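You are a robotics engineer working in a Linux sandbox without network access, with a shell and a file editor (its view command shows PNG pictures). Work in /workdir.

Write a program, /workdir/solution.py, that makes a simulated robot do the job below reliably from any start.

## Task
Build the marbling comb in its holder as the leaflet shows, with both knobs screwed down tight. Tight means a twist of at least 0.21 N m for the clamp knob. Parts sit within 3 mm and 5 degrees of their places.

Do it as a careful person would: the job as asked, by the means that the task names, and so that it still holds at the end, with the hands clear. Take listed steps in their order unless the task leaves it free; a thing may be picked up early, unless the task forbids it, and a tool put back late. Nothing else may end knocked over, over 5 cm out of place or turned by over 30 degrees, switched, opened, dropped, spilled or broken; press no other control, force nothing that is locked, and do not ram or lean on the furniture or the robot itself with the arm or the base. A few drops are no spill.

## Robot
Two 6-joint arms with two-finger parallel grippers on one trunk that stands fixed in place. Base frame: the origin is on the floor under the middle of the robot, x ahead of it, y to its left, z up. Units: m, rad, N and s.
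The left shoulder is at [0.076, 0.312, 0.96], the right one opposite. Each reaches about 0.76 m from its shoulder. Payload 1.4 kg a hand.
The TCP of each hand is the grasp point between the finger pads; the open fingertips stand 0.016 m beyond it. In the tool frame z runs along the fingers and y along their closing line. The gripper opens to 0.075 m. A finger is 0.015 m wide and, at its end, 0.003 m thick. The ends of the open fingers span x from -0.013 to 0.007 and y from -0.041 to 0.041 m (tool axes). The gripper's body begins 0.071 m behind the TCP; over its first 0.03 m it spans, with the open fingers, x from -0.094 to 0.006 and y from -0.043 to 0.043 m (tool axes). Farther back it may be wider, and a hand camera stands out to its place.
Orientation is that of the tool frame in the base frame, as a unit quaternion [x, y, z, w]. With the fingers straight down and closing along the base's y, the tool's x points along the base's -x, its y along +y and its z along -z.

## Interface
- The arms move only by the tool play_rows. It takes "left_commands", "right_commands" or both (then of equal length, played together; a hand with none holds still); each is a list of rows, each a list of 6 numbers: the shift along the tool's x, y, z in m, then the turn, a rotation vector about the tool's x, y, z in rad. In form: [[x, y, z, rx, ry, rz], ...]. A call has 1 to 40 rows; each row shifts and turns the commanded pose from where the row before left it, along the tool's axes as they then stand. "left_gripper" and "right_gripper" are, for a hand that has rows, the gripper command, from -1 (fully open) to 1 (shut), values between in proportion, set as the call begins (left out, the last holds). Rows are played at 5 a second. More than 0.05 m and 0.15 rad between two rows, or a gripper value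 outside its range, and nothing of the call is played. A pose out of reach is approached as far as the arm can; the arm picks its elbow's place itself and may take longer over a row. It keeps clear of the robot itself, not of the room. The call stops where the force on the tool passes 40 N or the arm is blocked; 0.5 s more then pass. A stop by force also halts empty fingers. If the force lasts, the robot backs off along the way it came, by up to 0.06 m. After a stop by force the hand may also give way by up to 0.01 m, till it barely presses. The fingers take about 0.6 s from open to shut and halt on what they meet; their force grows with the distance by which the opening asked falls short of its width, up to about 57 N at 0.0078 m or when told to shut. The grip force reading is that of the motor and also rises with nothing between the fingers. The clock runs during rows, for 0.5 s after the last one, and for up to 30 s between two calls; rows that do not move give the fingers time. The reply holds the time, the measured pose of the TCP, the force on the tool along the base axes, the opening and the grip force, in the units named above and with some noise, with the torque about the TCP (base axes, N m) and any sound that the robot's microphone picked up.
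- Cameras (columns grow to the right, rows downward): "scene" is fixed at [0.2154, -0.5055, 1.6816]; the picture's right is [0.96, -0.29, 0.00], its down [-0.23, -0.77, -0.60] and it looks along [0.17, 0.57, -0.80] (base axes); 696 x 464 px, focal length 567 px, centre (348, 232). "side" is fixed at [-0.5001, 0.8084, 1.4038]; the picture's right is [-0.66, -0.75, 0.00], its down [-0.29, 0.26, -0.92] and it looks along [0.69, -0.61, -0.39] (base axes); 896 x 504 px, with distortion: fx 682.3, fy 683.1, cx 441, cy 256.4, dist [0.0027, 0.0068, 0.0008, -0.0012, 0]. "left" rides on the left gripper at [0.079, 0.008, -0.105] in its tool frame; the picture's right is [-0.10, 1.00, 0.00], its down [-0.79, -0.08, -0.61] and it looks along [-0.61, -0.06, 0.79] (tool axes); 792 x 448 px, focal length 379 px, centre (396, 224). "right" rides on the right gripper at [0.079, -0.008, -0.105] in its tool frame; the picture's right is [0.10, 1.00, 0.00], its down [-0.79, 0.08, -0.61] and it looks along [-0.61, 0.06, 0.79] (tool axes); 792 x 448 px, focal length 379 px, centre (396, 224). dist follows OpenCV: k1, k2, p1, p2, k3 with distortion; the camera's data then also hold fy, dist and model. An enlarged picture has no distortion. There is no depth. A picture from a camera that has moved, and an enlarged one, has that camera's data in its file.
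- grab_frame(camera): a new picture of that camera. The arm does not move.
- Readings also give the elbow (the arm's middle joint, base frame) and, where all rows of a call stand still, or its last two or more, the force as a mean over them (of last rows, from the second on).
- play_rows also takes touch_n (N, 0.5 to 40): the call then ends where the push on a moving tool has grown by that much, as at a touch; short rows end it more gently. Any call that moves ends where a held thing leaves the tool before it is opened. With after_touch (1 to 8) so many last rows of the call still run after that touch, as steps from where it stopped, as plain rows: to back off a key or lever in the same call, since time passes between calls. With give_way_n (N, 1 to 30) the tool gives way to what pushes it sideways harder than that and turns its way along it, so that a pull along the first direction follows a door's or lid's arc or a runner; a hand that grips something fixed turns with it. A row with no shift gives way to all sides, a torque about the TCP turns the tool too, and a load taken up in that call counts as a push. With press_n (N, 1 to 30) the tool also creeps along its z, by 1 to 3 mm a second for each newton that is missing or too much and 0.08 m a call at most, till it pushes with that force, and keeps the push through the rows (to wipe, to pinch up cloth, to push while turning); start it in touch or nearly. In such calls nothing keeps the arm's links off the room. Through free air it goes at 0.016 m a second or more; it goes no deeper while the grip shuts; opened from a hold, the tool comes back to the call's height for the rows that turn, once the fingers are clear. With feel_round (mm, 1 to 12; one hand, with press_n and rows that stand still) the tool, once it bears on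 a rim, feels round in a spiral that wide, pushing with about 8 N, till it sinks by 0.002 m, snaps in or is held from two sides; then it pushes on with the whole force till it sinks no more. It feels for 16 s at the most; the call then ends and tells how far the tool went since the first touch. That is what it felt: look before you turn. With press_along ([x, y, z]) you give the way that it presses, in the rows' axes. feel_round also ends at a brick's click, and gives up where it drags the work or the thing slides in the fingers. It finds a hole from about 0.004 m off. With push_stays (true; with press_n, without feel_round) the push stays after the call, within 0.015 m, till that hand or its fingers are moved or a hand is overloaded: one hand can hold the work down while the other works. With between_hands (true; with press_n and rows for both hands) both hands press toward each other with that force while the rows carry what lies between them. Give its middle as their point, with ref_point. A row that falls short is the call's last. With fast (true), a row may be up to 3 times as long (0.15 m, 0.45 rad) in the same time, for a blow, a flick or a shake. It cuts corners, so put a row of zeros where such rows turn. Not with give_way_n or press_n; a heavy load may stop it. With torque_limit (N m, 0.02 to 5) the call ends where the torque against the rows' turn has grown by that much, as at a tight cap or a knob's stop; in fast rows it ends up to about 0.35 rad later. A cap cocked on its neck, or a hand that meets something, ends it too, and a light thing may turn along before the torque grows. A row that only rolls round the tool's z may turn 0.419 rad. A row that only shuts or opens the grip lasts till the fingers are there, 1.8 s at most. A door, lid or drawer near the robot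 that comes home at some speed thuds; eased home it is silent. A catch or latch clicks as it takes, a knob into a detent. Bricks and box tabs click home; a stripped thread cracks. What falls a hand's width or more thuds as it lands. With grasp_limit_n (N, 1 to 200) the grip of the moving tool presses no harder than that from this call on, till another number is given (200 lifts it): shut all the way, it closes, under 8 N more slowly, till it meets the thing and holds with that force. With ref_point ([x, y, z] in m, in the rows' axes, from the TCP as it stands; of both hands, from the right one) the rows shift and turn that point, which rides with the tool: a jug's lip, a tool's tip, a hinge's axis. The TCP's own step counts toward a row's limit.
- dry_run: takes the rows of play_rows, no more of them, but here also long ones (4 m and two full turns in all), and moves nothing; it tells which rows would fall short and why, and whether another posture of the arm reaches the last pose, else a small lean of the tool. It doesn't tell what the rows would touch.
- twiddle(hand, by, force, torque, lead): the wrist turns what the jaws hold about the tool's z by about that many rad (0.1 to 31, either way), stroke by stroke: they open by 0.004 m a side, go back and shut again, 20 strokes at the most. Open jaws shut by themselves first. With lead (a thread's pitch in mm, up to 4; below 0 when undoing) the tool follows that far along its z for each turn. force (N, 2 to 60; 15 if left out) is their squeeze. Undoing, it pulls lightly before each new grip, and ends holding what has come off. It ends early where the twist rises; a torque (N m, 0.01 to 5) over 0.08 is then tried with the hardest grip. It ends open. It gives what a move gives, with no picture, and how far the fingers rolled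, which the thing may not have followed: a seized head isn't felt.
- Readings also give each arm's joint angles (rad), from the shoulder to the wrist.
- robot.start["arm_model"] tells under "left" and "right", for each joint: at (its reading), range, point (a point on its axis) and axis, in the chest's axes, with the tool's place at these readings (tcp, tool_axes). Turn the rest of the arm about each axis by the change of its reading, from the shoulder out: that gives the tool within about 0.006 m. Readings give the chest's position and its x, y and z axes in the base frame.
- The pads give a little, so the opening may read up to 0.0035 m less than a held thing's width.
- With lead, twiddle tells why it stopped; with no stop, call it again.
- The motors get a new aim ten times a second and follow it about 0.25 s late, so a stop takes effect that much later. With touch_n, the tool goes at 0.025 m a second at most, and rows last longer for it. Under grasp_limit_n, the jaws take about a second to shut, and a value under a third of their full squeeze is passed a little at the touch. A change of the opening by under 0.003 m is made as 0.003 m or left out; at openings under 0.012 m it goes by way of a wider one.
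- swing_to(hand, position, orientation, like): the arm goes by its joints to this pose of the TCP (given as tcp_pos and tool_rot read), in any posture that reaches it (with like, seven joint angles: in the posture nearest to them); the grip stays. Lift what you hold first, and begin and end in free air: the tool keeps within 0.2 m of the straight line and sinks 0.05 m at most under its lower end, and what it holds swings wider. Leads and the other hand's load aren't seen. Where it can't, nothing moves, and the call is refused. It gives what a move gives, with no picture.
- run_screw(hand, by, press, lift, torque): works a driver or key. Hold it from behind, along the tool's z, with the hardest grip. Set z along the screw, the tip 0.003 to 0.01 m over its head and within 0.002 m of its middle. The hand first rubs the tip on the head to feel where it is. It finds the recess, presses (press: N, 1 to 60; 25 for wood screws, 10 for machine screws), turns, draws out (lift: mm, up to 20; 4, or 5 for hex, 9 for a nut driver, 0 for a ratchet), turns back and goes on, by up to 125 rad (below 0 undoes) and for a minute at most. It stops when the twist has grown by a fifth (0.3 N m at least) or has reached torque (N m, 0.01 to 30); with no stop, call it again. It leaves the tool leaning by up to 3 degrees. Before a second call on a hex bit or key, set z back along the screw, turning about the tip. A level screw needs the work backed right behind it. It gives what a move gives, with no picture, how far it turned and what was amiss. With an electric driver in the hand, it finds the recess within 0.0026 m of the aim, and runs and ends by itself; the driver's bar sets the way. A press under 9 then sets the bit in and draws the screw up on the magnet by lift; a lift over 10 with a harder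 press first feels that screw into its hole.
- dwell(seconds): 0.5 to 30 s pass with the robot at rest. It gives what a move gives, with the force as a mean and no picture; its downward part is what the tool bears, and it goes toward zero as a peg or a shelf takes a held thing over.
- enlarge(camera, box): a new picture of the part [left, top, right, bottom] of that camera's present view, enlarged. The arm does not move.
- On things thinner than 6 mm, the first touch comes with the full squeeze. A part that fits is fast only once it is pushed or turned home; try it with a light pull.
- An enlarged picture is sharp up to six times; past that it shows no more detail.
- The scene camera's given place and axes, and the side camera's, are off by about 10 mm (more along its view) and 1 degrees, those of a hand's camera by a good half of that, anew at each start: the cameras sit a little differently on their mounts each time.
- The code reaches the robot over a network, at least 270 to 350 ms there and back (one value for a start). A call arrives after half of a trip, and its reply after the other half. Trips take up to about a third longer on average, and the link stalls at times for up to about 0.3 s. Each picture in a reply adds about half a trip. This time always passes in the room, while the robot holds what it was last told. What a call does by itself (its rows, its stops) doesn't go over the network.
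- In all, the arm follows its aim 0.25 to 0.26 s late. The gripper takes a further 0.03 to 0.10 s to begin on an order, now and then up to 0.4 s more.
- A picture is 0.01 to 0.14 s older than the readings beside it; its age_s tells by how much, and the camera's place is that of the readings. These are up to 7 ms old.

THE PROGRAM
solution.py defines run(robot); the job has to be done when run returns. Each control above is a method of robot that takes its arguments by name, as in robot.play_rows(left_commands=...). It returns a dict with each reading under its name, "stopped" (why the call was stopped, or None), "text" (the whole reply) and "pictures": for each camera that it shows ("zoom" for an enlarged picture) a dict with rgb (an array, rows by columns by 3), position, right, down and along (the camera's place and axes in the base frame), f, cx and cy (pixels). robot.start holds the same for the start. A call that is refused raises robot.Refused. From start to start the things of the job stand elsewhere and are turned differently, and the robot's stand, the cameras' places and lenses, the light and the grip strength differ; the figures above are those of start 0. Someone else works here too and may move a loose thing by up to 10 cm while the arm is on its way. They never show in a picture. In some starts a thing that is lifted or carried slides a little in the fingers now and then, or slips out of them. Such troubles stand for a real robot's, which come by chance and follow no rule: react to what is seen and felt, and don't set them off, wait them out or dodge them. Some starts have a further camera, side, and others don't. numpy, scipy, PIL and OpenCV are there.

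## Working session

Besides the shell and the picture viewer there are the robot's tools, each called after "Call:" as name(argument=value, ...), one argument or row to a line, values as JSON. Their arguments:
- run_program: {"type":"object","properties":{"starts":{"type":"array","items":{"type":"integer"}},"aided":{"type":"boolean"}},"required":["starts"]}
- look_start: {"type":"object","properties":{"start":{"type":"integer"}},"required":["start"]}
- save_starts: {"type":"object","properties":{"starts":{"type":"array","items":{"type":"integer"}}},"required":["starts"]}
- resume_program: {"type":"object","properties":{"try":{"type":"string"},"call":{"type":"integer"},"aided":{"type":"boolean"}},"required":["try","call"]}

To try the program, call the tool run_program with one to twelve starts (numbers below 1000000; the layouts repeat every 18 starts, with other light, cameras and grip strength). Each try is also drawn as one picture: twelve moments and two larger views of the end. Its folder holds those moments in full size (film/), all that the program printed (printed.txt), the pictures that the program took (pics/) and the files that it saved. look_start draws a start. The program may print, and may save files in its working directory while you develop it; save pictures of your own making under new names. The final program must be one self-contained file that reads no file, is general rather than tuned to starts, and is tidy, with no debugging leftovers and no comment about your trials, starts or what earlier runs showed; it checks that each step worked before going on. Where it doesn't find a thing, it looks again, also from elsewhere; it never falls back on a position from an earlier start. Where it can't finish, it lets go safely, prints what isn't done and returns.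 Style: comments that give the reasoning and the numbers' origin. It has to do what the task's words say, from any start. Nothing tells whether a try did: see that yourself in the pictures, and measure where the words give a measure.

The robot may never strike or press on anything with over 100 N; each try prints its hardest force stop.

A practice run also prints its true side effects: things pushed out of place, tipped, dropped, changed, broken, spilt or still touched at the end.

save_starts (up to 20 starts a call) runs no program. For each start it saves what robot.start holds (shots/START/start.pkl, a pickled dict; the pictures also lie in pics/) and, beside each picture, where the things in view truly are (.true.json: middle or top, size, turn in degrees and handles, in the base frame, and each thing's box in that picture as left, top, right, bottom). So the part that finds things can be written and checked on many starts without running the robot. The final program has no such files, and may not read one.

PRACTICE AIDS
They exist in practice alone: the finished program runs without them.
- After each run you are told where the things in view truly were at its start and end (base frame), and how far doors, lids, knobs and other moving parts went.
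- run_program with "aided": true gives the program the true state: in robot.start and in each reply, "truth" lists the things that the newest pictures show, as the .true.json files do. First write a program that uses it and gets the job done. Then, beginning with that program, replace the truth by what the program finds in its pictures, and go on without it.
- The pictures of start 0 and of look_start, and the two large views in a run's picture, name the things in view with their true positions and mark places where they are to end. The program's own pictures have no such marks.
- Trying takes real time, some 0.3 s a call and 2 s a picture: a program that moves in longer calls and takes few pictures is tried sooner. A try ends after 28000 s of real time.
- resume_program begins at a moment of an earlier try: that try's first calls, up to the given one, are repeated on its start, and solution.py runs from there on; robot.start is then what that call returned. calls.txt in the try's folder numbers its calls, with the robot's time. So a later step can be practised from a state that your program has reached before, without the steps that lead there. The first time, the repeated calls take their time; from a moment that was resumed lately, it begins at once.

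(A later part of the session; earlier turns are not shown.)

```bash
cd /workdir && cat src/40_bench.py
```

```text
# ---------------------------------------------------------------- the bench

def spot(side, x, y, z, heading, tilt, roll=0):
    """A tool pose given for the left arm, in m and degrees (heading: toward the middle); mirrored for the right."""
    s = SIDE[side]
    return Pose([x, s * y, z], hand_turn(-s * heading * DEG, tilt * DEG) @ about(2, s * roll * DEG))


def resting(height, lean, count, period=2 * np.pi):
    """Poses over the base frame's origin, at `count` bearings."""
    return [Pose(height * UP, about(2, k * period / count) @ about(1, lean * DEG)) for k in range(count)]


# How each part usually rests, with its origin's height over the table. A peg leans on its head and tip.
RESTS = {THICK: resting(59.5 * MM, 0, 1), THIN: resting(59.5 * MM, 0, 1), PEG: resting(7.5 * MM, 82, 24),
         KNOB: resting(12 * MM, 0, 2, np.pi / 4), BLOCK: resting(26 * MM, 0, 45, np.pi),
         CORK: resting(19 * MM, 0, 90, np.pi)}
LYING = {THICK: resting(5.9 * MM, 84.5, 12), THIN: resting(5.9 * MM, 84.5, 12), PEG: resting(7.5 * MM, 82, 12),
         KNOB: resting(12 * MM, 0, 2, np.pi / 4)}


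class Bench:
    """What stands on the table, how it is found and how a hand gets past it."""

    def __init__(self, robot):
        self.arms = {side: Arm(robot, side) for side in SIDE}
        self.calibration = Calibration(self.arms)
        self.loose, self.fitted, self.leaflet = [], [], None
        self.at_work = set()  # the arms that are not parked at their sides

    @property
    def holder(self):
        return Thing(HOLDER, self.calibration.holder)

    @property
    def table(self):
        return self.holder.pose.p[2] - BAR_HEIGHT

    def leaflet_at(self, x, y):
        return Thing(LEAFLET, self.holder.pose @ Pose([x, y, 3 * MM - BAR_HEIGHT], about(1, LEAFLET_LEAN)))

    def things(self, without=()):
        """All that is known. Until the leaflet is found, it is taken to stand all along the holder's back."""
        leaflets = [self.leaflet] if self.leaflet else [self.leaflet_at(0.04, y) for y in (-0.18, 0.18)]
        return [thing for thing in [self.holder] + leaflets + self.fitted + self.loose if thing not in without]

    def other(self, arm):
        return self.arms["left" if arm.side == "right" else "right"]

    def obstacles(self, arm, without=()):
        other = self.other(arm)
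        hand = [Thing(HAND, other.pose)] + [other.held() for _ in [other.load] if other.load]
        return self.things(without) + hand * (other in self.at_work and arm in self.at_work)

    # ------------------------------------------------------------ keeping clear

    def clearance(self, arm, poses, opening, without=(), load=None, floor=0.0):
        """For a stack of tool poses: how far the hand, and a load in it, stay from the table and all things."""
        camera, opening = arm.mount @ (-CAMERA_BEHIND * MM * UP), np.broadcast_to(opening, len(poses.p))
        fingers = (poses @ hand_corners(opening))[..., 2].min(-1) + 3 * MM  # their tips may all but touch the table
        lowest = np.minimum(fingers, (poses @ camera)[..., 2] - CAMERA_RADIUS * MM)
        gaps, things = lowest - self.table + floor, self.obstacles(arm, without)
        cloud = np.vstack([thing.pose @ thing.shape.skin for thing in things])
        middles = poses @ np.array([0, 0, -0.08])
        cloud = cloud[np.all((cloud > middles.min(0, initial=9) - 0.16) & (cloud < middles.max(0, initial=-9) + 0.16), 1)]
        tree = cKDTree(cloud)
        for k in np.flatnonzero(gaps > 0):
            near = cloud[tree.query_ball_point(middles[k], 0.15)]
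            near = near[near[:, 2] > lowest[k] - 0.04]
            gaps[k] = hand_distance(poses[k].inv @ near, opening[k], camera).min(initial=min(gaps[k], 0.04))
        if load:
            points = poses @ (load.pose @ load.shape.skin[::len(load.shape.skin) // 250 + 1])
            gaps = np.minimum(gaps, points[..., 2].min(-1) - self.table)
            for thing in things:
                gaps = np.minimum(gaps, thing.distance(points).min(-1))
        return gaps

    def route(self, arm, start, goal, opening, without=(), load=None):
        """Poses to swing through from start to goal, raised as far as need be, and the pace that is safe."""
        raising = np.array([0, -1, 0, 1, 0, 0])  # lifts the whole arm and keeps the tool's tilt
        first, last, best = arm.joints(start), arm.joints(goal), None
        for up, down in sorted(grid(*[(0, 0.08, 0.17, 0.3, 0.45)] * 2), key=sum):
            corners = np.array([first, first + up * raising, last + down * raising, last])
            corners[1:3] = corners[1:3].clip(JOINT_LOW, JOINT_HIGH)
            legs = [np.linspace(a, b, int(np.abs(b - a).max() / 0.03) + 2) for a, b in zip(corners, corners[1:])]
            poses = forward(arm.side, np.vstack(legs) + arm.offsets)
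            gaps = self.clearance(arm, poses, opening, without, load)
            way = [forward(arm.side, q + arm.offsets) for q in corners[1:][[up > 0, down > 0, True]]]

            def spare(wanted, widening):
                near_ends = [gaps[k] - 2 * MM + widening * norm(poses.p - poses.p[k]) for k in (0, -1)]
                return np.min(gaps - np.minimum(wanted, np.minimum(*near_ends)))

            # The arm cuts corners by up to a centimetre at speed, but less so near a move's ends.
            if spare(15 * MM, 0.25) >= 0:
                return way, 1.0
            if best is None or spare(7 * MM, 0.05) > best[0]:
                best = spare(7 * MM, 0.05), way
        if best[0] < -2 * MM:
            raise Trouble(f"there is no clear way for the {arm.side} hand")
        return best[1], 0.35

    def go(self, arm, goal, opening=None, without=(), pace=1.0, **options):
        """Takes a hand through free air to a pose."""
        if arm.leeway(goal) < 0:
            raise Trouble("a pose is out of reach")
        if arm not in self.at_work:  # unless both were set to work, one hand waits at its side
            for other in list(self.at_work):
                self.park(other)
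            self.at_work.add(arm)
        way, safe = self.route(arm, arm.pose, goal, max(arm.opening, opening or 0), without, arm.load)
        stopped = arm.swing(*way, pace=min(pace, safe), opening=opening, **options)
        if stopped:
            raise Trouble(f"the {arm.side} hand stopped on its way: {stopped}")

    def park(self, arm):
        self.go(arm, spot(arm.side, 0.28, 0.43, 0.98, 10, 12), hold=1)
        self.at_work.remove(arm)

    # ------------------------------------------------------------ looking round

    def vantages(self, arm, points, count=500):
        """Random free poses of a hand, and how well its camera sees each of the points from there (0 to 1)."""
        x, y, z, heading, tilt, roll = RANDOM.uniform([0.22, -0.05, 0.9, -60, -10, -40], [0.66, 0.52, 1.03, 100, 50, 40], (8 * count, 6)).T
        s = SIDE[arm.side]
        poses = Pose(np.c_[x, s * y, z], hand_turn(-s * heading * DEG, tilt * DEG) @ about(2, roll * DEG))
        poses = poses[arm.leeway(poses) > 0.2][:count]
        poses = poses[self.clearance(arm, poses, 0.0, floor=-0.09) > 0.03]  # over whatever may stand unknown
        probe, values = arm.foresee(0.0), []
        for pose in poses:
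            probe.pose = pose @ arm.mount
            seen = probe.shows(probe.project(points), 20)
            for thing in (self.holder, self.leaflet or self.leaflet_at(0.15, 0)):
                seen[seen] = ~thing.hides(probe.pose.p, points[seen], 4 * MM)
            values.append(seen * np.minimum(1, (0.32 / norm(points - probe.pose.p)) ** 2))
        return poses, np.array(values)

    def viewpoint(self, arm, points, opening, near=None, without=()):
        """A free pose from which a hand's camera sees the points well: from close by, and from near a given pose."""
        count, middle, probe = 1500, points.mean(0), arm.foresee(opening)
        aside = 200 if arm.load else 60  # a thing in the hand takes up the middle of the picture
        heading, tilt, roll, column, row, distance = RANDOM.uniform([-1.4, 0, -0.7, 396 - aside, 70, 0.15],
                                                                    [1.4, 1.1, 0.7, 396 + aside, 150, 0.36], (count, 6)).T
        R = hand_turn(bearing(middle - arm.base) + heading, tilt) @ about(2, roll)
        sight = unit(np.c_[np.c_[column, row] - probe.centre, np.full(count, probe.f)]) * distance[:, None]
        poses = Pose(middle - (R @ (arm.mount @ sight)[..., None])[..., 0], R)
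        steep = unit((poses @ arm.mount).p - middle)[:, 2]
        worth = np.minimum(1, 0.19 / distance) * np.clip(steep / 0.45, 0.01, 1)
        if near is not None:
            worth = worth / (1 + 0.4 * norm(poses.minus(near)[:, 3:]))
        order = np.argsort(-worth)
        order = order[arm.leeway(poses[order]) > 0.15][:250]
        order = order[self.clearance(arm, poses[order], opening, load=arm.load) > 0.015]
        screens, best, best_worth = self.obstacles(arm, without), None, 0.0
        for k in order:
            if worth[k] < best_worth:
                break
            probe.pose = poses[k] @ arm.mount
            seen = probe.shows(probe.project(points), 10)
            for thing in screens + [arm.held(poses[k]) for _ in [arm.load] if arm.load]:
                seen[seen] = ~thing.hides(probe.pose.p, points[seen], MM)
            if worth[k] * seen.mean() ** 2 > best_worth:
                best, best_worth = poses[k], worth[k] * seen.mean() ** 2
        if best is None:
            raise Trouble(f"the {arm.side} camera has no view of its work")
        return best

    def sweep(self, arm, count, near=None):
        """Yields views that show the arm's half of the table, or the place `near`, from different sides."""
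        points = grid(np.arange(0.3, 0.79, 0.03), SIDE[arm.side] * np.arange(-0.09, 0.53, 0.03), [self.table + 0.01])
        points = points[self.holder.distance(points) > 0.005]
        wanted = np.ones(len(points)) if near is None else np.exp(-(norm(points - near) / 0.15) ** 2)
        poses, values = self.vantages(arm, points)
        wanted = wanted / (values.mean(0) + 0.03) ** 0.5  # nooks that few poses show count the more
        for _ in range(count):
            best = (values * wanted).sum(1).argmax()
            wanted = wanted * np.exp(-values[best])
            values[norm(poses.p - poses.p[best]) < 0.09] *= 0.3
            self.go(arm, poses[best], 0.0, hold=1)
            yield arm.look()

    def survey(self):
        """Calibrates both arms on the holder and returns views of the whole table."""
        views = []
        for arm in self.arms.values():
            self.park(arm)
        for side, arm in self.arms.items():
            for x in (0.27, 0.32, 0.37):
                if x > 0.27:  # something dark lay behind the fingers
                    self.go(arm, spot(side, x, 0.45, 0.95, -20, 12), hold=1)
                views.append(arm.look())
                arm.white = views[-1].white
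                if arm.find_mount(views[-1:]):
                    break
            else:
                raise Trouble(f"the {side} camera does not show its fingers")
            for pose in self.sighting_poses(arm):
                if arm.leeway(pose) > 0.1:
                    self.go(arm, pose, 0.0, hold=1)
                    views.append(arm.look())
                    self.calibration.sight(views[-1])
            if len(self.calibration.sightings[side]) < 3:
                raise Trouble(f"the {side} camera does not find the holder")
            for view in self.sweep(arm, 4):
                views.append(view)
                self.calibration.sight(view, 1)
        for view in views:
            self.arms[view.side].place(view)
        return views

    def sighting_poses(self, arm):
        """Postures that tell the six joints' offsets apart. The first ones are safe with the holder unknown."""
        yield spot(arm.side, 0.42, 0.10, 1.0, 10, 24)
        yield spot(arm.side, 0.31, 0.10, 0.96, 12, 35, -30)
        if not self.calibration.sightings[arm.side]:
            yield spot(arm.side, 0.36, 0.28, 0.97, 20, 35)
        if self.calibration.sightings[arm.side]:
            x, y, _ = self.holder.pose.p * [1, SIDE[arm.side], 1]
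            yield spot(arm.side, x - 0.08, y + 0.12, 0.92, 10, 45)
            yield spot(arm.side, x - 0.12, y + 0.22, 0.92, 62, 33, 35)
            yield spot(arm.side, x - 0.12, y + 0.37, 0.93, 34, 45)

    # ------------------------------------------------------------ finding things

    def scan(self, views):
        screens = [self.holder.pose @ HOLDER.solids[k].skin() for k in (0, -1, -2)]  # the bar and its two posts
        return Scan(views, screens + [self.leaflet.pose @ LEAFLET.skin])

    def candidates(self, scan, shape, taken=()):
        """Yields (score, thing) for the places where a part may be, best first, fitted to the views' edges."""
        rests = [rest + self.table * UP for rest in RESTS[shape]]
        small = len(shape.skin) < 500
        for score, thing in scan.search(shape, rests, 0.08 if small else 0.3, taken):
            spread = [3 * MM, 3 * MM, 1.5 * MM, DEG, DEG, 12 * DEG] if small else [4 * MM, 4 * MM, 2 * MM, 0.5 * DEG, 0.5 * DEG, 2 * DEG]
            fit = track(scan.views, thing, spread, (3, 2) if small else (8, 5, 3, 2), [self.holder], thing.pose.p)
            note("candidate", shape.name, round(score, 2), round(fit.share, 2), fit.count, (self.holder.pose.inv @ fit.pose.p / MM).round(), round(fit.pose.yaw / DEG))  # DEV
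            yield score, thing.at(fit.pose)

    def find_things(self, views):
        """Fills in all that stands on the table from the survey's views."""
        spread = [0.022, 0.06, 0.5 * MM, 0.001, 0.001, 0.08]
        fits = [locate(views, self.leaflet_at(0.11, 0), spread, [self.holder], tries=0) for _ in range(2)]
        self.leaflet = Thing(LEAFLET, max(fits, key=lambda fit: fit.count).pose)
        scan = self.scan(views)
        for shape, count in ((CORK, 2), (BLOCK, 2), (THICK, 6), (THIN, 7), (PEG, 2), (KNOB, 2)):
            taken = list(self.loose) if shape is BLOCK else []
            self.loose += [thing for _, thing in itertools.islice(self.candidates(scan, shape, taken), count)]
            if shape is CORK:
                self.tell_strips(views)

    def tell_strips(self, views):
        """Of the two strips, the cork is the speckled one (about three times as grainy). The rack lies under it."""
        def grain(strip):
            points, values = strip.pose @ (grid((-15, 15), np.arange(-160, 161, 2), [0]) * MM), [[0.01]]
            for view in views:
                pixels = view.project(points)
                step = 1.5 * unit(view.project(points + MM * strip.pose.R[:, 1]) - pixels)
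                before, here, after = (view.sample("tint", pixels + k * step)[:, 2] for k in (-1, 0, 1))
                sharp = view.shows(pixels, 5) & (norm(points - view.pose.p) < 0.33) & (view.sample("wood", pixels) > 0.3)
                values.append(np.abs(before + after - 2 * here)[sharp])
            return np.median(np.concatenate(values))

        if len(self.loose) < 2:
            raise Trouble("the cork strip and the clamp bar are not in sight")
        strips, self.loose = sorted(self.loose, key=grain, reverse=True), []
        for strip, shape, thickness in zip(strips, (CORK, CLAMP), (CORK_THICKNESS, CLAMP_THICKNESS)):
            guess = level(np.r_[strip.pose.p[:2], self.table + (RACK_HEIGHT + thickness) * MM], wrap(strip.pose.yaw, np.pi))
            fit = track(views, Thing(shape, guess), [2 * MM, 2 * MM, MM, 0.5 * DEG, 0.5 * DEG, DEG], (6, 4, 3, 2), [self.holder], guess.p)
            self.loose.append(Thing(shape, fit.pose))
        cork = self.loose[0].pose
        self.loose.append(Thing(RACK, level(np.r_[cork.p[:2], self.table], cork.yaw) @ Pose([-38 * MM, 0, 0])))
```

```bash
cd /workdir && cat src/50_handling.py src/60_building.py dev/e10.py build.py dev/lg.sh
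```

```text
# ---------------------------------------------------------------- taking and setting down
# A grip is a part's pose in the tool frame. The camera rides under a hand that reaches out, so few
# grips suit both the place where a part lies and the one where it belongs: the planner tries them all,
# and has the part set down and taken anew if none does.

Grips = collections.namedtuple("Grips", "poses width firm fit")  # firm, fit: worth for carrying and for fitting, 0 to 1
Plan = collections.namedtuple("Plan", "score arm grip width tool stop")  # stop: the tool's pose for setting down, if need be


def pinches(width, depths, steepest):
    """Grips across a round part, its origin at given depths along the fingers, at all tilts from its axis."""
    tilt, depth = grid(np.r_[np.arange(-177.5, 25, 7.5), np.arange(25, 75, 2.5), np.arange(75, 180, 7.5)], depths).T
    poses = Pose(np.outer(depth * MM, UP), np.swapaxes(hand_turn(0, tilt * DEG), -1, -2))
    firm = 1 - 0.03 * (depth - depths[0])
    fit = np.where((tilt >= steepest) & (tilt < 75), firm - 0.6 * ((tilt - 45) * DEG) ** 2, 0)  # at 45 degrees the camera sees most
    return Grips(poses, np.full(len(tilt), width * MM), firm, fit)


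def edge_grips(shape, offsets, *kinds):
    """Grips across a strip at places along it. A kind of grip has its section (x, z), leans and depth, in mm and degrees.

    Over the holder the fingers must lean away from the robot. The pads then bear on opposite corners,
    which holds while the line between these is well within the pads' angle of friction.
    """
    found, camera = [], nominal_mount("left") @ (-CAMERA_BEHIND * MM * UP) * [1, 0, 1]
    for section, leans, depth in kinds:
        for along, heading, tilt, lean in grid(offsets, (-90, 90), np.arange(-30, 41, 10), leans) * [1, DEG, DEG, DEG]:
            R = about(1, -lean) @ hand_turn(heading, tilt)
            across, down = section @ [np.cos(lean), np.sin(lean)], section @ [np.sin(lean), -np.cos(lean)]
            near, far = across < across.min() + 0.5, across > across.max() - 0.5
            slant = np.arctan2(abs(down[far].mean() - down[near].mean()), np.ptp(across))
            tips = about(1, -lean) @ [(across.max() + across.min()) / 2, along, -down[near | far].max() - depth]
            corner = [np.clip(tilt / (20 * DEG), -1, 1) * 6, 0, 15.3 if tilt >= 0 else 14.2]  # the one that leads
            pose = Pose((tips - R @ corner) * MM, R).inv
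            worth = 1 - 1.5 * slant ** 2 - 0.2 * (along / offsets[-1]) ** 2 - 0.3 * tilt ** 2 - 0.1 * (depth < 0)
            if slant < 28 * DEG and hand_distance(pose @ shape.skin[::3], (np.ptp(across) + 20) * MM, camera).min() > 6 * MM:
                found.append((pose.p, pose.R, np.ptp(across) * MM, worth))
    p, R, width, worth = map(np.array, zip(*found))
    return Grips(Pose(p, R), width, worth, worth)


CORK_SECTION, HANDLE_SECTION = grid((-22, 22), (-CORK_THICKNESS, 0)), grid((-8.5, 8.5), (9, HANDLE_HEIGHT))
CLAMP_SECTION = np.r_[grid((-22, 22), (-CLAMP_THICKNESS, 0)), HANDLE_SECTION]
GRIPS = {THICK: pinches(12, (7, 10.5, 14), 25), THIN: pinches(12, (7, 10.5, 14), 25), PEG: pinches(16, (7, 10, 12.5), 25),
         KNOB: pinches(29.6, (7, 11), 25),
         CORK: edge_grips(CORK, np.arange(-90, 91, 30), (CORK_SECTION, np.arange(0, 31, 5), 4), (CORK_SECTION, [0], -0.3)),
         CLAMP: edge_grips(CLAMP, np.arange(-40, 41, 20), (CLAMP_SECTION, (10, 15, 20, 40, 45), 4), (HANDLE_SECTION, [0], 0))}
SQUEEZE = {THICK: 20, THIN: 20, PEG: 25, KNOB: 25, CORK: 20, CLAMP: 45}  # N
PLAY = 10 * MM  # the fingers open this much wider than a part
HEADINGS = np.arange(0, 360, 10) * DEG


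def standing(thing):
    return thing.pose.R[2, 2] > 0.9


def stances(thing):
    """Poses that the closing fingers make a part take, with their closing line level, and how little each turns it."""
    p, axis = thing.pose.p, thing.pose.R[:, 2]
    if thing.shape in (CORK, CLAMP):
        return thing.pose[None], np.ones(1)
    if standing(thing) and thing.shape is not KNOB:
        return level(p, HEADINGS), np.ones(len(HEADINGS))
    if standing(thing):
        flat, skew = grid(np.arange(8) * np.pi / 4, np.array([-12, 0, 12]) * DEG).T
        return level(p, thing.pose.yaw + flat + skew), 1 - 3 * skew ** 2
    spin, skew = grid((0, np.pi), np.arange(-24, 25, 8) * DEG).T
    return Pose(p, about(2, bearing(axis) + skew) @ about(1, np.arccos(axis[2])) @ about(2, spin)), 1 - 2.5 * skew ** 2


def in_own_axes(pose, spread):
    """A spread (three shifts in mm, three turns in degrees) along a pose's own axes."""
    return np.kron(np.eye(2), pose.R) * np.maximum(spread, 0.01) * np.repeat([MM, DEG], 3)


class Handler(Bench):
    """Takes parts up and sets them down."""

    def find(self, shape):
        for thing in self.loose:
            if thing.shape is shape:
                return thing
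        raise Trouble(f"no {shape.name} is in sight")

    # ------------------------------------------------------------ planning; scores run from 0 (impossible) to 1

    def reach(self, arm, poses, lift):
        """How well an arm reaches tool poses, and `lift` above them."""
        leeway = np.minimum(arm.leeway(poses), arm.leeway(poses + lift * UP))
        return np.clip(leeway / 0.25, 0, 1) * (1 - 0.08 * arm.joints(poses)[..., 4] ** 2)

    def room(self, arm, poses, openings, lift, without=()):
        """How much room a hand has to come down to tool poses from `lift` above."""
        score = np.ones(len(poses.p))
        for height in sorted({0, lift / 3, lift}):
            good = score > 0
            if good.any():
                gaps = self.clearance(arm, poses[good] + height * UP, openings[good], without)
                score[good] = np.clip((gaps - MM) / (3.5 * MM), 0, score[good])
        return score

    def rate(self, arm, grips, poses, worth, openings, lift, without=()):
        """For each grip on a part that may be at any of the poses: the best score, times `worth`, and its tool pose."""
        tools = poses[None] @ grips.inv[:, None]
        bound, rows = self.reach(arm, tools, lift) * worth, np.arange(len(grips.p))
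        score, choice = np.zeros(len(rows)), np.zeros(len(rows), int)
        for column in np.argsort(-bound).T:  # room is slow to reckon, so only where it can matter
            due = np.flatnonzero(bound[rows, column] > score + 0.02)
            if len(due):
                found = bound[due, column[due]] * self.room(arm, tools[due, column[due]], openings[due], lift, without)
                better = due[found > score[due]]
                score[better], choice[better] = found[found > score[due]], column[better]
        return score, tools[rows, choice]

    def stops(self, thing):
        """Where a part can be set down to be taken anew: for each place, the poses that are alike to the fingers."""
        if thing.shape is CORK:  # a strip needs room under its edges
            return self.find(CLAMP).pose @ Pose([[(0, 0, (HANDLE_HEIGHT + CORK_THICKNESS) * MM)]])
        if thing.shape is CLAMP:
            return self.find(RACK).pose @ Pose([[(x * MM, 0, (RACK_HEIGHT + CLAMP_THICKNESS) * MM)] for x in (-38, 0, 38)])
        # The table reaches 0.288 m in front of the pin bar and 0.52 m to each side of its middle.
        spots = self.holder.pose @ grid(np.arange(-0.24, 0.01, 0.015), np.arange(-0.45, 0.46, 0.015), [0.008 - BAR_HEIGHT])
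        others, chosen = self.things([thing]), []
        free = np.min([other.distance(spots) for other in others], 0).clip(0, 0.055)
        free -= 0.03 * np.min([norm(spots - arm.base) for arm in self.arms.values()], 0)
        while len(chosen) < 14 and free.max() > 0.008:
            chosen.append(spots[free.argmax()] * [1, 1, 0] + self.table * UP)
            free[norm(spots - spots[free.argmax()]) < 0.07] = 0
        if thing.shape is KNOB:  # raised on an empty block, it can be taken by a flatter hand
            chosen += [block.pose @ (-40 * MM * np.sign(block.pose.R[0, 1]) * np.eye(3)[1]) for block in self.loose if block.shape is BLOCK]
        rests = [poses[worth == 1] for poses, worth in (stances(thing.at(rest)) for rest in LYING[thing.shape])]
        poses = Pose([rest.p + at for at in chosen for rest in rests], [rest.R for _ in chosen for rest in rests])
        points = poses[:, 0] @ thing.shape.skin[::10] + 0.011 * UP
        return poses[np.min([other.distance(points).min(-1) for other in others], 0) > 0.01]

    def plan(self, thing, goals, lift, stops=3):
        """How to take a part so that, with as few stops as can be, a hand brings it to one of the goal poses."""
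        grips, arms = GRIPS[thing.shape], list(self.arms.values())
        openings, (poses, worth) = grips.width + PLAY, stances(thing)
        onward = np.array([self.rate(arm, grips.poses, goals, grips.fit[:, None], openings - 2 * MM, lift, [thing])[0] for arm in arms])
        best, via, table = None, None, None
        for count in range(stops + 1):
            takes = [self.rate(arm, grips.poses, poses, worth * value[:, None], openings, 0.04, [thing]) for arm, value in zip(arms, onward)]
            scores = np.array([score for score, _ in takes])
            a, g = np.unravel_index(scores.argmax(), scores.shape)
            if scores[a, g] > (1.25 * best.score if best else 0):
                best = Plan(scores[a, g], arms[a], grips.poses[g], grips.width[g], takes[a][1][g], via and via[a][g])
            if count == stops or best and best.score > 0.4:
                return best
            if table is None:  # how well each arm, with each grip, sets the part down at each stop or takes it there
                places = self.stops(thing)
                tools = places[None] @ grips.poses.inv[:, None, None]
                table = np.array([self.reach(arm, tools, 0.04) for arm in arms])
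                table[table < 0.3] = 0
                for arm, score in zip(arms, table):
                    due = np.nonzero(score)
                    score[due] *= self.room(arm, tools[due], openings[due[0]], 0, [thing])
            there = (table * onward[..., None, None]).max((0, 1, 3)) * (1 - 0.2 * norm(places.p[:, 0] - thing.pose.p))
            both = (np.sqrt(table) * there[:, None]).reshape(onward.shape + (-1,))
            onward = both.max(-1) * grips.firm
            via = [tools[(np.arange(len(choice)),) + np.unravel_index(choice, table.shape[2:])] for choice in both.argmax(-1)]

    # ------------------------------------------------------------ doing

    def inspect(self, arm, thing, near=None, opening=0.0):
        """Finds a part anew in a picture from close by."""
        shape, pose, others = thing.shape, thing.pose, self.things([thing])
        strip = shape in (CORK, CLAMP)
        points = pose @ (shape.skin[::len(shape.skin) // 30] if strip else shape.patches[0][1])
        self.go(arm, self.viewpoint(arm, points, opening, near, [thing]), opening, hold=2)
        view = arm.look(pose.p - 0.01 * pose.R[:, 2], 0.42 if strip else 0.13)
        if strip:  # on the rack, on the table or between the two
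            guesses, spread = [pose + z * MM * UP for z in (0, -6, 6)], [3, 3, 2, 0.7, 0.7, 0.7]
        elif shape is KNOB:
            guesses, spread = [pose @ level((0, 0, 0), a * DEG) for a in (0, 22.5)], [2, 2, 0.7, 0.3, 0.3, 6]
        elif standing(thing):
            guesses, spread = [pose], [2, 2, 0.7, 1.5, 1.5, 0]
        else:  # from afar the head is found more surely than the way that the shaft points
            guesses, spread = [pose.turned(a * DEG * UP, pose.p) for a in (0, 45, -45, 90, -90, 135, -135, 180)], [0.7, 2, 2, 9, 1, 0]
        best = None
        for guess in guesses:
            fit = locate([view], thing.at(guess), in_own_axes(guess, spread), others, tries=5)
            best = max(best or fit, fit, key=lambda fit: fit.score)
            if best.share > 0.88 and shape is not KNOB:
                break
        colour = colour_match(view, best.pose, shape.patches[:1], unseen=0.6)
        note("inspect", shape.name, round(best.share, 2), best.count, round(colour, 2), (best.pose.minus(pose) / UNITS).round(1), "z", round((best.pose.p[2] - self.table) / MM, 1))  # DEV
        keep(view, thing.at(best.pose))  # DEV
        if best.share < 0.6 or colour < 0.25:
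            raise Trouble(f"a {shape.name} is not where it was")
        thing.pose = best.pose

    def descend(self, arm, pose, opening=None, without=()):
        """Comes down to a tool pose from above and settles the fingertips there."""
        self.go(arm, pose + 0.025 * UP, opening, without, hold=1)
        arm.line(arm.aim_for(pose + 2 * MM * UP), pace=0.3, hold=2)
        arm.settle(pose, 0.01 * UP, (0.9 * MM, 0.9 * MM), 5)

    def take(self, thing, plan):
        arm = plan.arm
        self.descend(arm, plan.tool, plan.width + PLAY)
        arm.play([], 0.0, hold=3, grasp_limit_n=SQUEEZE[thing.shape])
        note("took", thing.shape.name, round(plan.width / MM, 1), round(arm.opening / MM, 1))  # DEV
        if abs(arm.opening - plan.width + 1.2 * MM) > 3 * MM:
            raise Trouble(f"the fingers missed a {thing.shape.name}")
        self.loose.remove(thing)
        arm.load, arm.width = thing.at(plan.grip), arm.opening
        arm.shift(0.04 * UP, pace=0.3)
        arm.check_load()

    def let_go(self, arm, rise=0.03):
        """Opens the fingers and draws them away. Returns the part, where the hand left it."""
        thing = arm.held()
        arm.play([], arm.width + PLAY, hold=3)
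        arm.load = None
        arm.shift(rise * UP, pace=0.4, hold=1)
        return thing

    def set_down(self, arm, tool):
        rest = tool @ arm.load.pose
        self.descend(arm, tool + 0.5 * MM * UP)
        arm.check_load()
        self.loose.append(self.let_go(arm).at(rest))
        return self.loose[-1]

    def fetch(self, thing, goals, lift):
        """Gets a part into a hand, with a grip that suits one of the goal poses. Returns the arm."""
        for _ in range(5):
            plan = self.plan(thing, goals, lift)
            nearest = min(self.arms.values(), key=lambda arm: norm(thing.pose.p - arm.base))
            self.inspect(plan.arm, thing, plan.tool, plan.width + PLAY) if plan else self.inspect(nearest, thing)
            plan = self.plan(thing, goals, lift)
            if plan is None:
                raise Trouble(f"a {thing.shape.name} is out of reach")
            note("PLAN", thing.shape.name, plan.arm.side, round(plan.score, 2), plan.grip.p / MM, (turn_vector(plan.grip.R) / DEG).round(), plan.stop and plan.stop.p)  # DEV
            self.take(thing, plan)
            if plan.stop is None:
                return plan.arm
            thing = self.set_down(plan.arm, plan.stop)
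        raise Trouble(f"a {thing.shape.name} does not stay as it is set down")


# ---------------------------------------------------------------- building the comb

RELEASE = 11 * MM  # a pin or peg is let go this far above its seat, where the fingers are well clear of the bar


def seat(hole, height=0.0):
    """Where the middle of a head is, in the bar's frame, when it is `height` short of resting on a hole."""
    return np.array(hole) * MM + (HEAD / 2 * MM + height) * UP


class Builder(Handler):
    """Fits the parts. The soft joints make each small move half a millimetre wrong, so all fits end by touch."""

    def best_tool(self, arm, goals, lift):
        """The best of the goal poses for the part in a hand."""
        score, tools = self.rate(arm, arm.load.pose[None], goals, 1.0, np.array([arm.width + PLAY]), lift)
        if score[0] == 0:
            raise Trouble(f"a {arm.load.shape.name} sits badly in the fingers")
        return tools[0] @ arm.load.pose

    def sight_bar(self, views, bar, point, others):
        """The pin bar's pose as the views show it round a point, with the heads that sit in it."""
        heads = [Rod(t.shape.head / MM, (0, HEAD - 0.8), (self.holder.pose.inv @ t.pose.p)[:2] / MM, step=1.5)
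                 for t in self.fitted if t.shape in (THICK, THIN, PEG)]
        strips = [t.at(bar @ self.holder.pose.inv @ t.pose) for t in self.fitted if t.shape in (CORK, CLAMP)]
        comb = Thing(Shape("comb", BAR.solids + heads), bar)
        fit = locate(views, comb, [1.2 * MM] * 3 + [0.2 * DEG] * 3, others + strips, point, tries=5)
        note("bar", round(fit.share, 2), fit.count, ((fit.pose @ (bar.inv @ point) - point) / MM).round(1), (fit.pose.minus(bar)[3:] / DEG).round(1))  # DEV
        for view in views:  # DEV
            keep(view, *others, Thing(BAR, fit.pose))  # DEV
        return fit.pose if fit.share > 0.65 else bar

    # ------------------------------------------------------------ pins and pegs

    def sight_pin(self, arm, bar, spread):
        """Measures the held pin and the bar under it in one picture. Returns the bar's pose."""
        arm.check_load()
        tip = arm.load.shape.tip
        view = arm.look(arm.held().pose @ (0.6 * tip), 0.15)
        held = arm.held()
        fit = locate([view], held, spread * in_own_axes(held.pose, [1.3, 0.8, 1.3, 0.8, 2.5, 0]), by_colour=False)
        note("in hand", round(fit.share, 2), fit.count, (turn_vector((held.pose.inv @ fit.pose).R) / DEG).round(1), "tip", ((held.pose.inv @ fit.pose @ tip - tip) / MM).round(1))  # DEV
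        if fit.share < 0.78 and spread < 3:  # it may have slid in the fingers
            return self.sight_pin(arm, bar, 2 * spread)
        if fit.share < 0.7:
            keep(view, held.at(fit.pose))  # DEV
            raise Trouble(f"a {held.shape.name} is not in the hand as it should be")
        arm.load.pose, held.pose = arm.pose.inv @ fit.pose, fit.pose
        return self.sight_bar([view], bar, held.pose @ tip, [held])

    def insert(self, pin, hole):
        """Sets a pin or peg into a hole of the bar."""
        bar, length = self.holder.pose, norm(pin.shape.tip) - HEAD / 2 * MM
        goals = level(bar @ seat(hole, RELEASE), HEADINGS)
        arm = self.fetch(pin, goals, length - 5 * MM)
        pin, heading = arm.load, self.best_tool(arm, goals, length - 5 * MM).yaw

        def tool(height):  # with the tip that far over the hole
            return bar @ level(seat(hole, length + height), heading - bar.yaw) @ pin.pose.inv

        def tip():
            return bar.inv @ arm.held().pose @ pin.shape.tip - np.array(hole) * MM

        self.go(arm, tool(8 * MM), hold=2)
        for attempt in range(5):
            bar = self.sight_pin(arm, bar, 1)
            for _ in range(3):
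                arm.settle(tool(2.5 * MM), pin.pose @ pin.shape.tip, (0.5 * MM, 1.5 * MM), 5)
                bar = self.sight_pin(arm, bar, 0.7)
                note("off", (tip() / MM).round(1))  # DEV
                if norm(tip()[:2]) < 0.7 * MM:
                    break
            arm.line(arm.aim_for(tool(-8 * MM)), pace=0.07, hold=1)
            note("in", (tip() / MM).round(1))  # DEV
            for _ in range(3):
                if tip()[2] < -4.5 * MM:
                    break
                # The tip stands on the bar, which tells its range from the camera. Draw it across the hole.
                bar = self.sight_pin(arm, bar, 1)
                sight = bar.inv @ (arm.pose @ arm.mount.p) - np.array(hole) * MM - tip()
                miss = tip() - sight * np.clip(tip()[2] / sight[2], -0.02, 0.02)
                arm.line(arm.aim + bar.R @ (-(miss + 1.5 * MM * unit(miss)) * [1, 1, 0]), pace=0.02, hold=2)
                note("drawn", (miss / MM).round(1), (tip() / MM).round(1))  # DEV
            if tip()[2] < -4.5 * MM:
                break
            arm.line(arm.command(tool(7 * MM)), pace=0.2, hold=2)
        else:
            raise Trouble(f"a {pin.shape.name} does not enter its hole")
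        arm.line(arm.aim_for(tool(RELEASE - length)), pace=0.15, hold=1)
        note("down", (tip() / MM).round(1))  # DEV
        self.let_go(arm, 0.025)
        placed = pin.at(bar @ Pose(seat(hole)))
        self.fitted.append(placed.at(self.holder.pose @ Pose(seat(hole))))
        view = arm.look(placed.pose.p, 0.1)
        fit = locate([view], placed, [0.7 * MM, 0.7 * MM, 3 * MM, 0.5 * DEG, 0.5 * DEG, 1e-4], self.things(self.fitted[-1:]), tries=3)
        note("seated", round(fit.share, 2), fit.count, (fit.pose.minus(placed.pose) / UNITS).round(1))  # DEV
        keep(view, placed.at(fit.pose))  # DEV

    # ------------------------------------------------------------ strips

    def sight_strip(self, arm, bar, spread):
        """Measures the held strip and the bar under it with the other hand's camera. Returns the bar's pose."""
        arm.check_load()
        helper, studs = self.other(arm), bar @ STUD_TOPS
        views = [helper.look(stud - 0.015 * UP, 0.17) for stud in studs]
        held, hand = arm.held(), Thing(HAND, arm.pose)
        fit = locate(views, held, spread * in_own_axes(held.pose, [1, 2, 1, 0.6, 2, 0.3]), [hand], by_colour=False, tries=6)
        note("in hand", round(fit.share, 2), fit.count, ((held.pose.inv @ fit.pose).minus(Pose()) / UNITS).round(1))  # DEV
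        if fit.share > 0.6:
            arm.load.pose, held.pose = arm.pose.inv @ fit.pose, fit.pose
        return self.sight_bar(views, bar, bar @ STUD_TOPS[int(helper.side == "left")], [held, hand])

    def lay(self, strip, thickness, rest):
        """Lays a strip over the studs, so that its top comes `rest` above the bar."""
        bar, top = self.holder.pose, (STUD_HEIGHT + thickness) * MM
        arm = self.fetch(strip, (bar + (top - 6 * MM) * UP)[None], 0.015)
        helper, strip = self.other(arm), arm.load

        def tool(height):  # with the underside that far over the studs
            return bar @ Pose((top + height) * UP) @ strip.pose.inv

        def holes():
            return bar.inv @ arm.held().pose @ (STUD_TOPS * [1, 1, 0] - thickness * MM * UP) - STUD_TOPS

        self.go(arm, tool(10 * MM), pace=0.6, hold=2)
        self.at_work.add(helper)
        stud = STUD_TOPS[int(helper.side == "left")]
        points = bar @ (stud + grid((-23, 23), (-35, 0, 35), [15]) * MM)
        self.go(helper, self.viewpoint(helper, points, 0.0), 0.0, hold=2)
        checkpoint(self, "over" + strip.shape.name[:4])  # DEV
        for attempt in range(6):
            bar = self.sight_strip(arm, bar, 1.5)
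            for _ in range(3):
                arm.settle(tool(3 * MM), strip.pose.p, (0.5 * MM, 1.5 * MM), 4)
                bar = self.sight_strip(arm, bar, 0.7)
                note("off", (holes() / MM).round(1).tolist())  # DEV
                if norm(holes()[:, :2]).max() < 0.8 * MM:
                    break
            arm.line(arm.aim_for(tool(-6 * MM)), pace=0.07, hold=1)
            note("in", (holes() / MM).round(1).tolist(), arm.force)  # DEV
            bar = self.sight_strip(arm, bar, 1)
            note("seen", (holes() / MM).round(1).tolist())  # DEV
            for _ in range(2):
                if holes()[:, 2].max() < -3 * MM:
                    break
                angles = np.arange(1, 40) * np.pi / 4
                arm.play([arm.aim + 3.5 * MM * np.sin(a / 10) * np.array([np.cos(a), np.sin(a), 0]) for a in angles], hold=1)
                bar = self.sight_strip(arm, bar, 1)
                note("scrubbed", (holes() / MM).round(1).tolist(), arm.force)  # DEV
            if holes()[:, 2].max() < -3 * MM:
                break
            arm.line(arm.command(tool(8 * MM)), pace=0.2, hold=2)
        else:
            raise Trouble(f"the {strip.shape.name} does not go over the studs")
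        arm.play([], arm.width + 0.016, hold=4)
        arm.load = None
        arm.line(arm.aim @ Pose(-0.04 * UP), pace=0.4, hold=1)
        self.fitted.append(strip.at(self.holder.pose + rest * MM * UP))
        view = helper.look(bar @ stud, 0.25)
        fit = locate([view], self.fitted[-1], [MM, MM, 3 * MM, 0.5 * DEG, 2 * DEG, 0.2 * DEG], by_colour=False, tries=3)
        note("laid", round(fit.share, 2), fit.count, (fit.pose.minus(self.fitted[-1].pose) / UNITS).round(1))  # DEV
        keep(view, strip.at(fit.pose))  # DEV
        self.park(helper)
def run(robot):
    _ONLINE[0]=True
    b=Builder(Counting(robot)); views=b.survey(); b.find_things(views); checkpoint(b,'survey')
    try:
        for peg,hole in zip(sorted([t for t in b.loose if t.shape is PEG],key=lambda t:t.pose.p[1]),PEG_HOLES): b.insert(peg,hole)
        checkpoint(b,'pegs')
        b.lay(b.find(CORK),4,15); checkpoint(b,'cork')
        b.lay(b.find(CLAMP),11.5,26.5); checkpoint(b,'clamp')
    except Trouble as t:
        print(t); note('TROUBLE',t)
"""build.py [extra.py] -> solution.py and dev/sol.py ; build.py final -> stripped"""
import sys, glob
files=sorted(glob.glob('/workdir/src/[0-9]*.py'))
args=sys.argv[1:]
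text=''.join(open(f).read() for f in files)
open('/workdir/dev/sol.py','w').write(text)
if args==['final']:
    text=''.join(l for l in text.splitlines(True) if not l.rstrip().endswith('# DEV'))
elif args==['lib']: sys.exit()
else:
    import base64,pickle
    for a in args:
        if a.endswith('.pkl'): text+=f'\nSTATE=_pickle.loads(__import__("base64").b64decode({base64.b64encode(open(a,"rb").read())!r}))\n'; print('resume at call',pickle.load(open(a,'rb'))['calls'])
        else: text+='\n'+open(a).read()
open('/workdir/solution.py','w').write(text)
#!/bin/bash
# lg.sh RUN START [from-pattern]: the telling lines of a log
sed -n "/${3:-CHECKPOINT survey}/,\$p" /workdir/runs/$1_start$2/log.txt | grep -v -E "^(play|settle|look|view|candidate|sight|mount)" | cut -c1-${W:-130} | tr -s ' '
```

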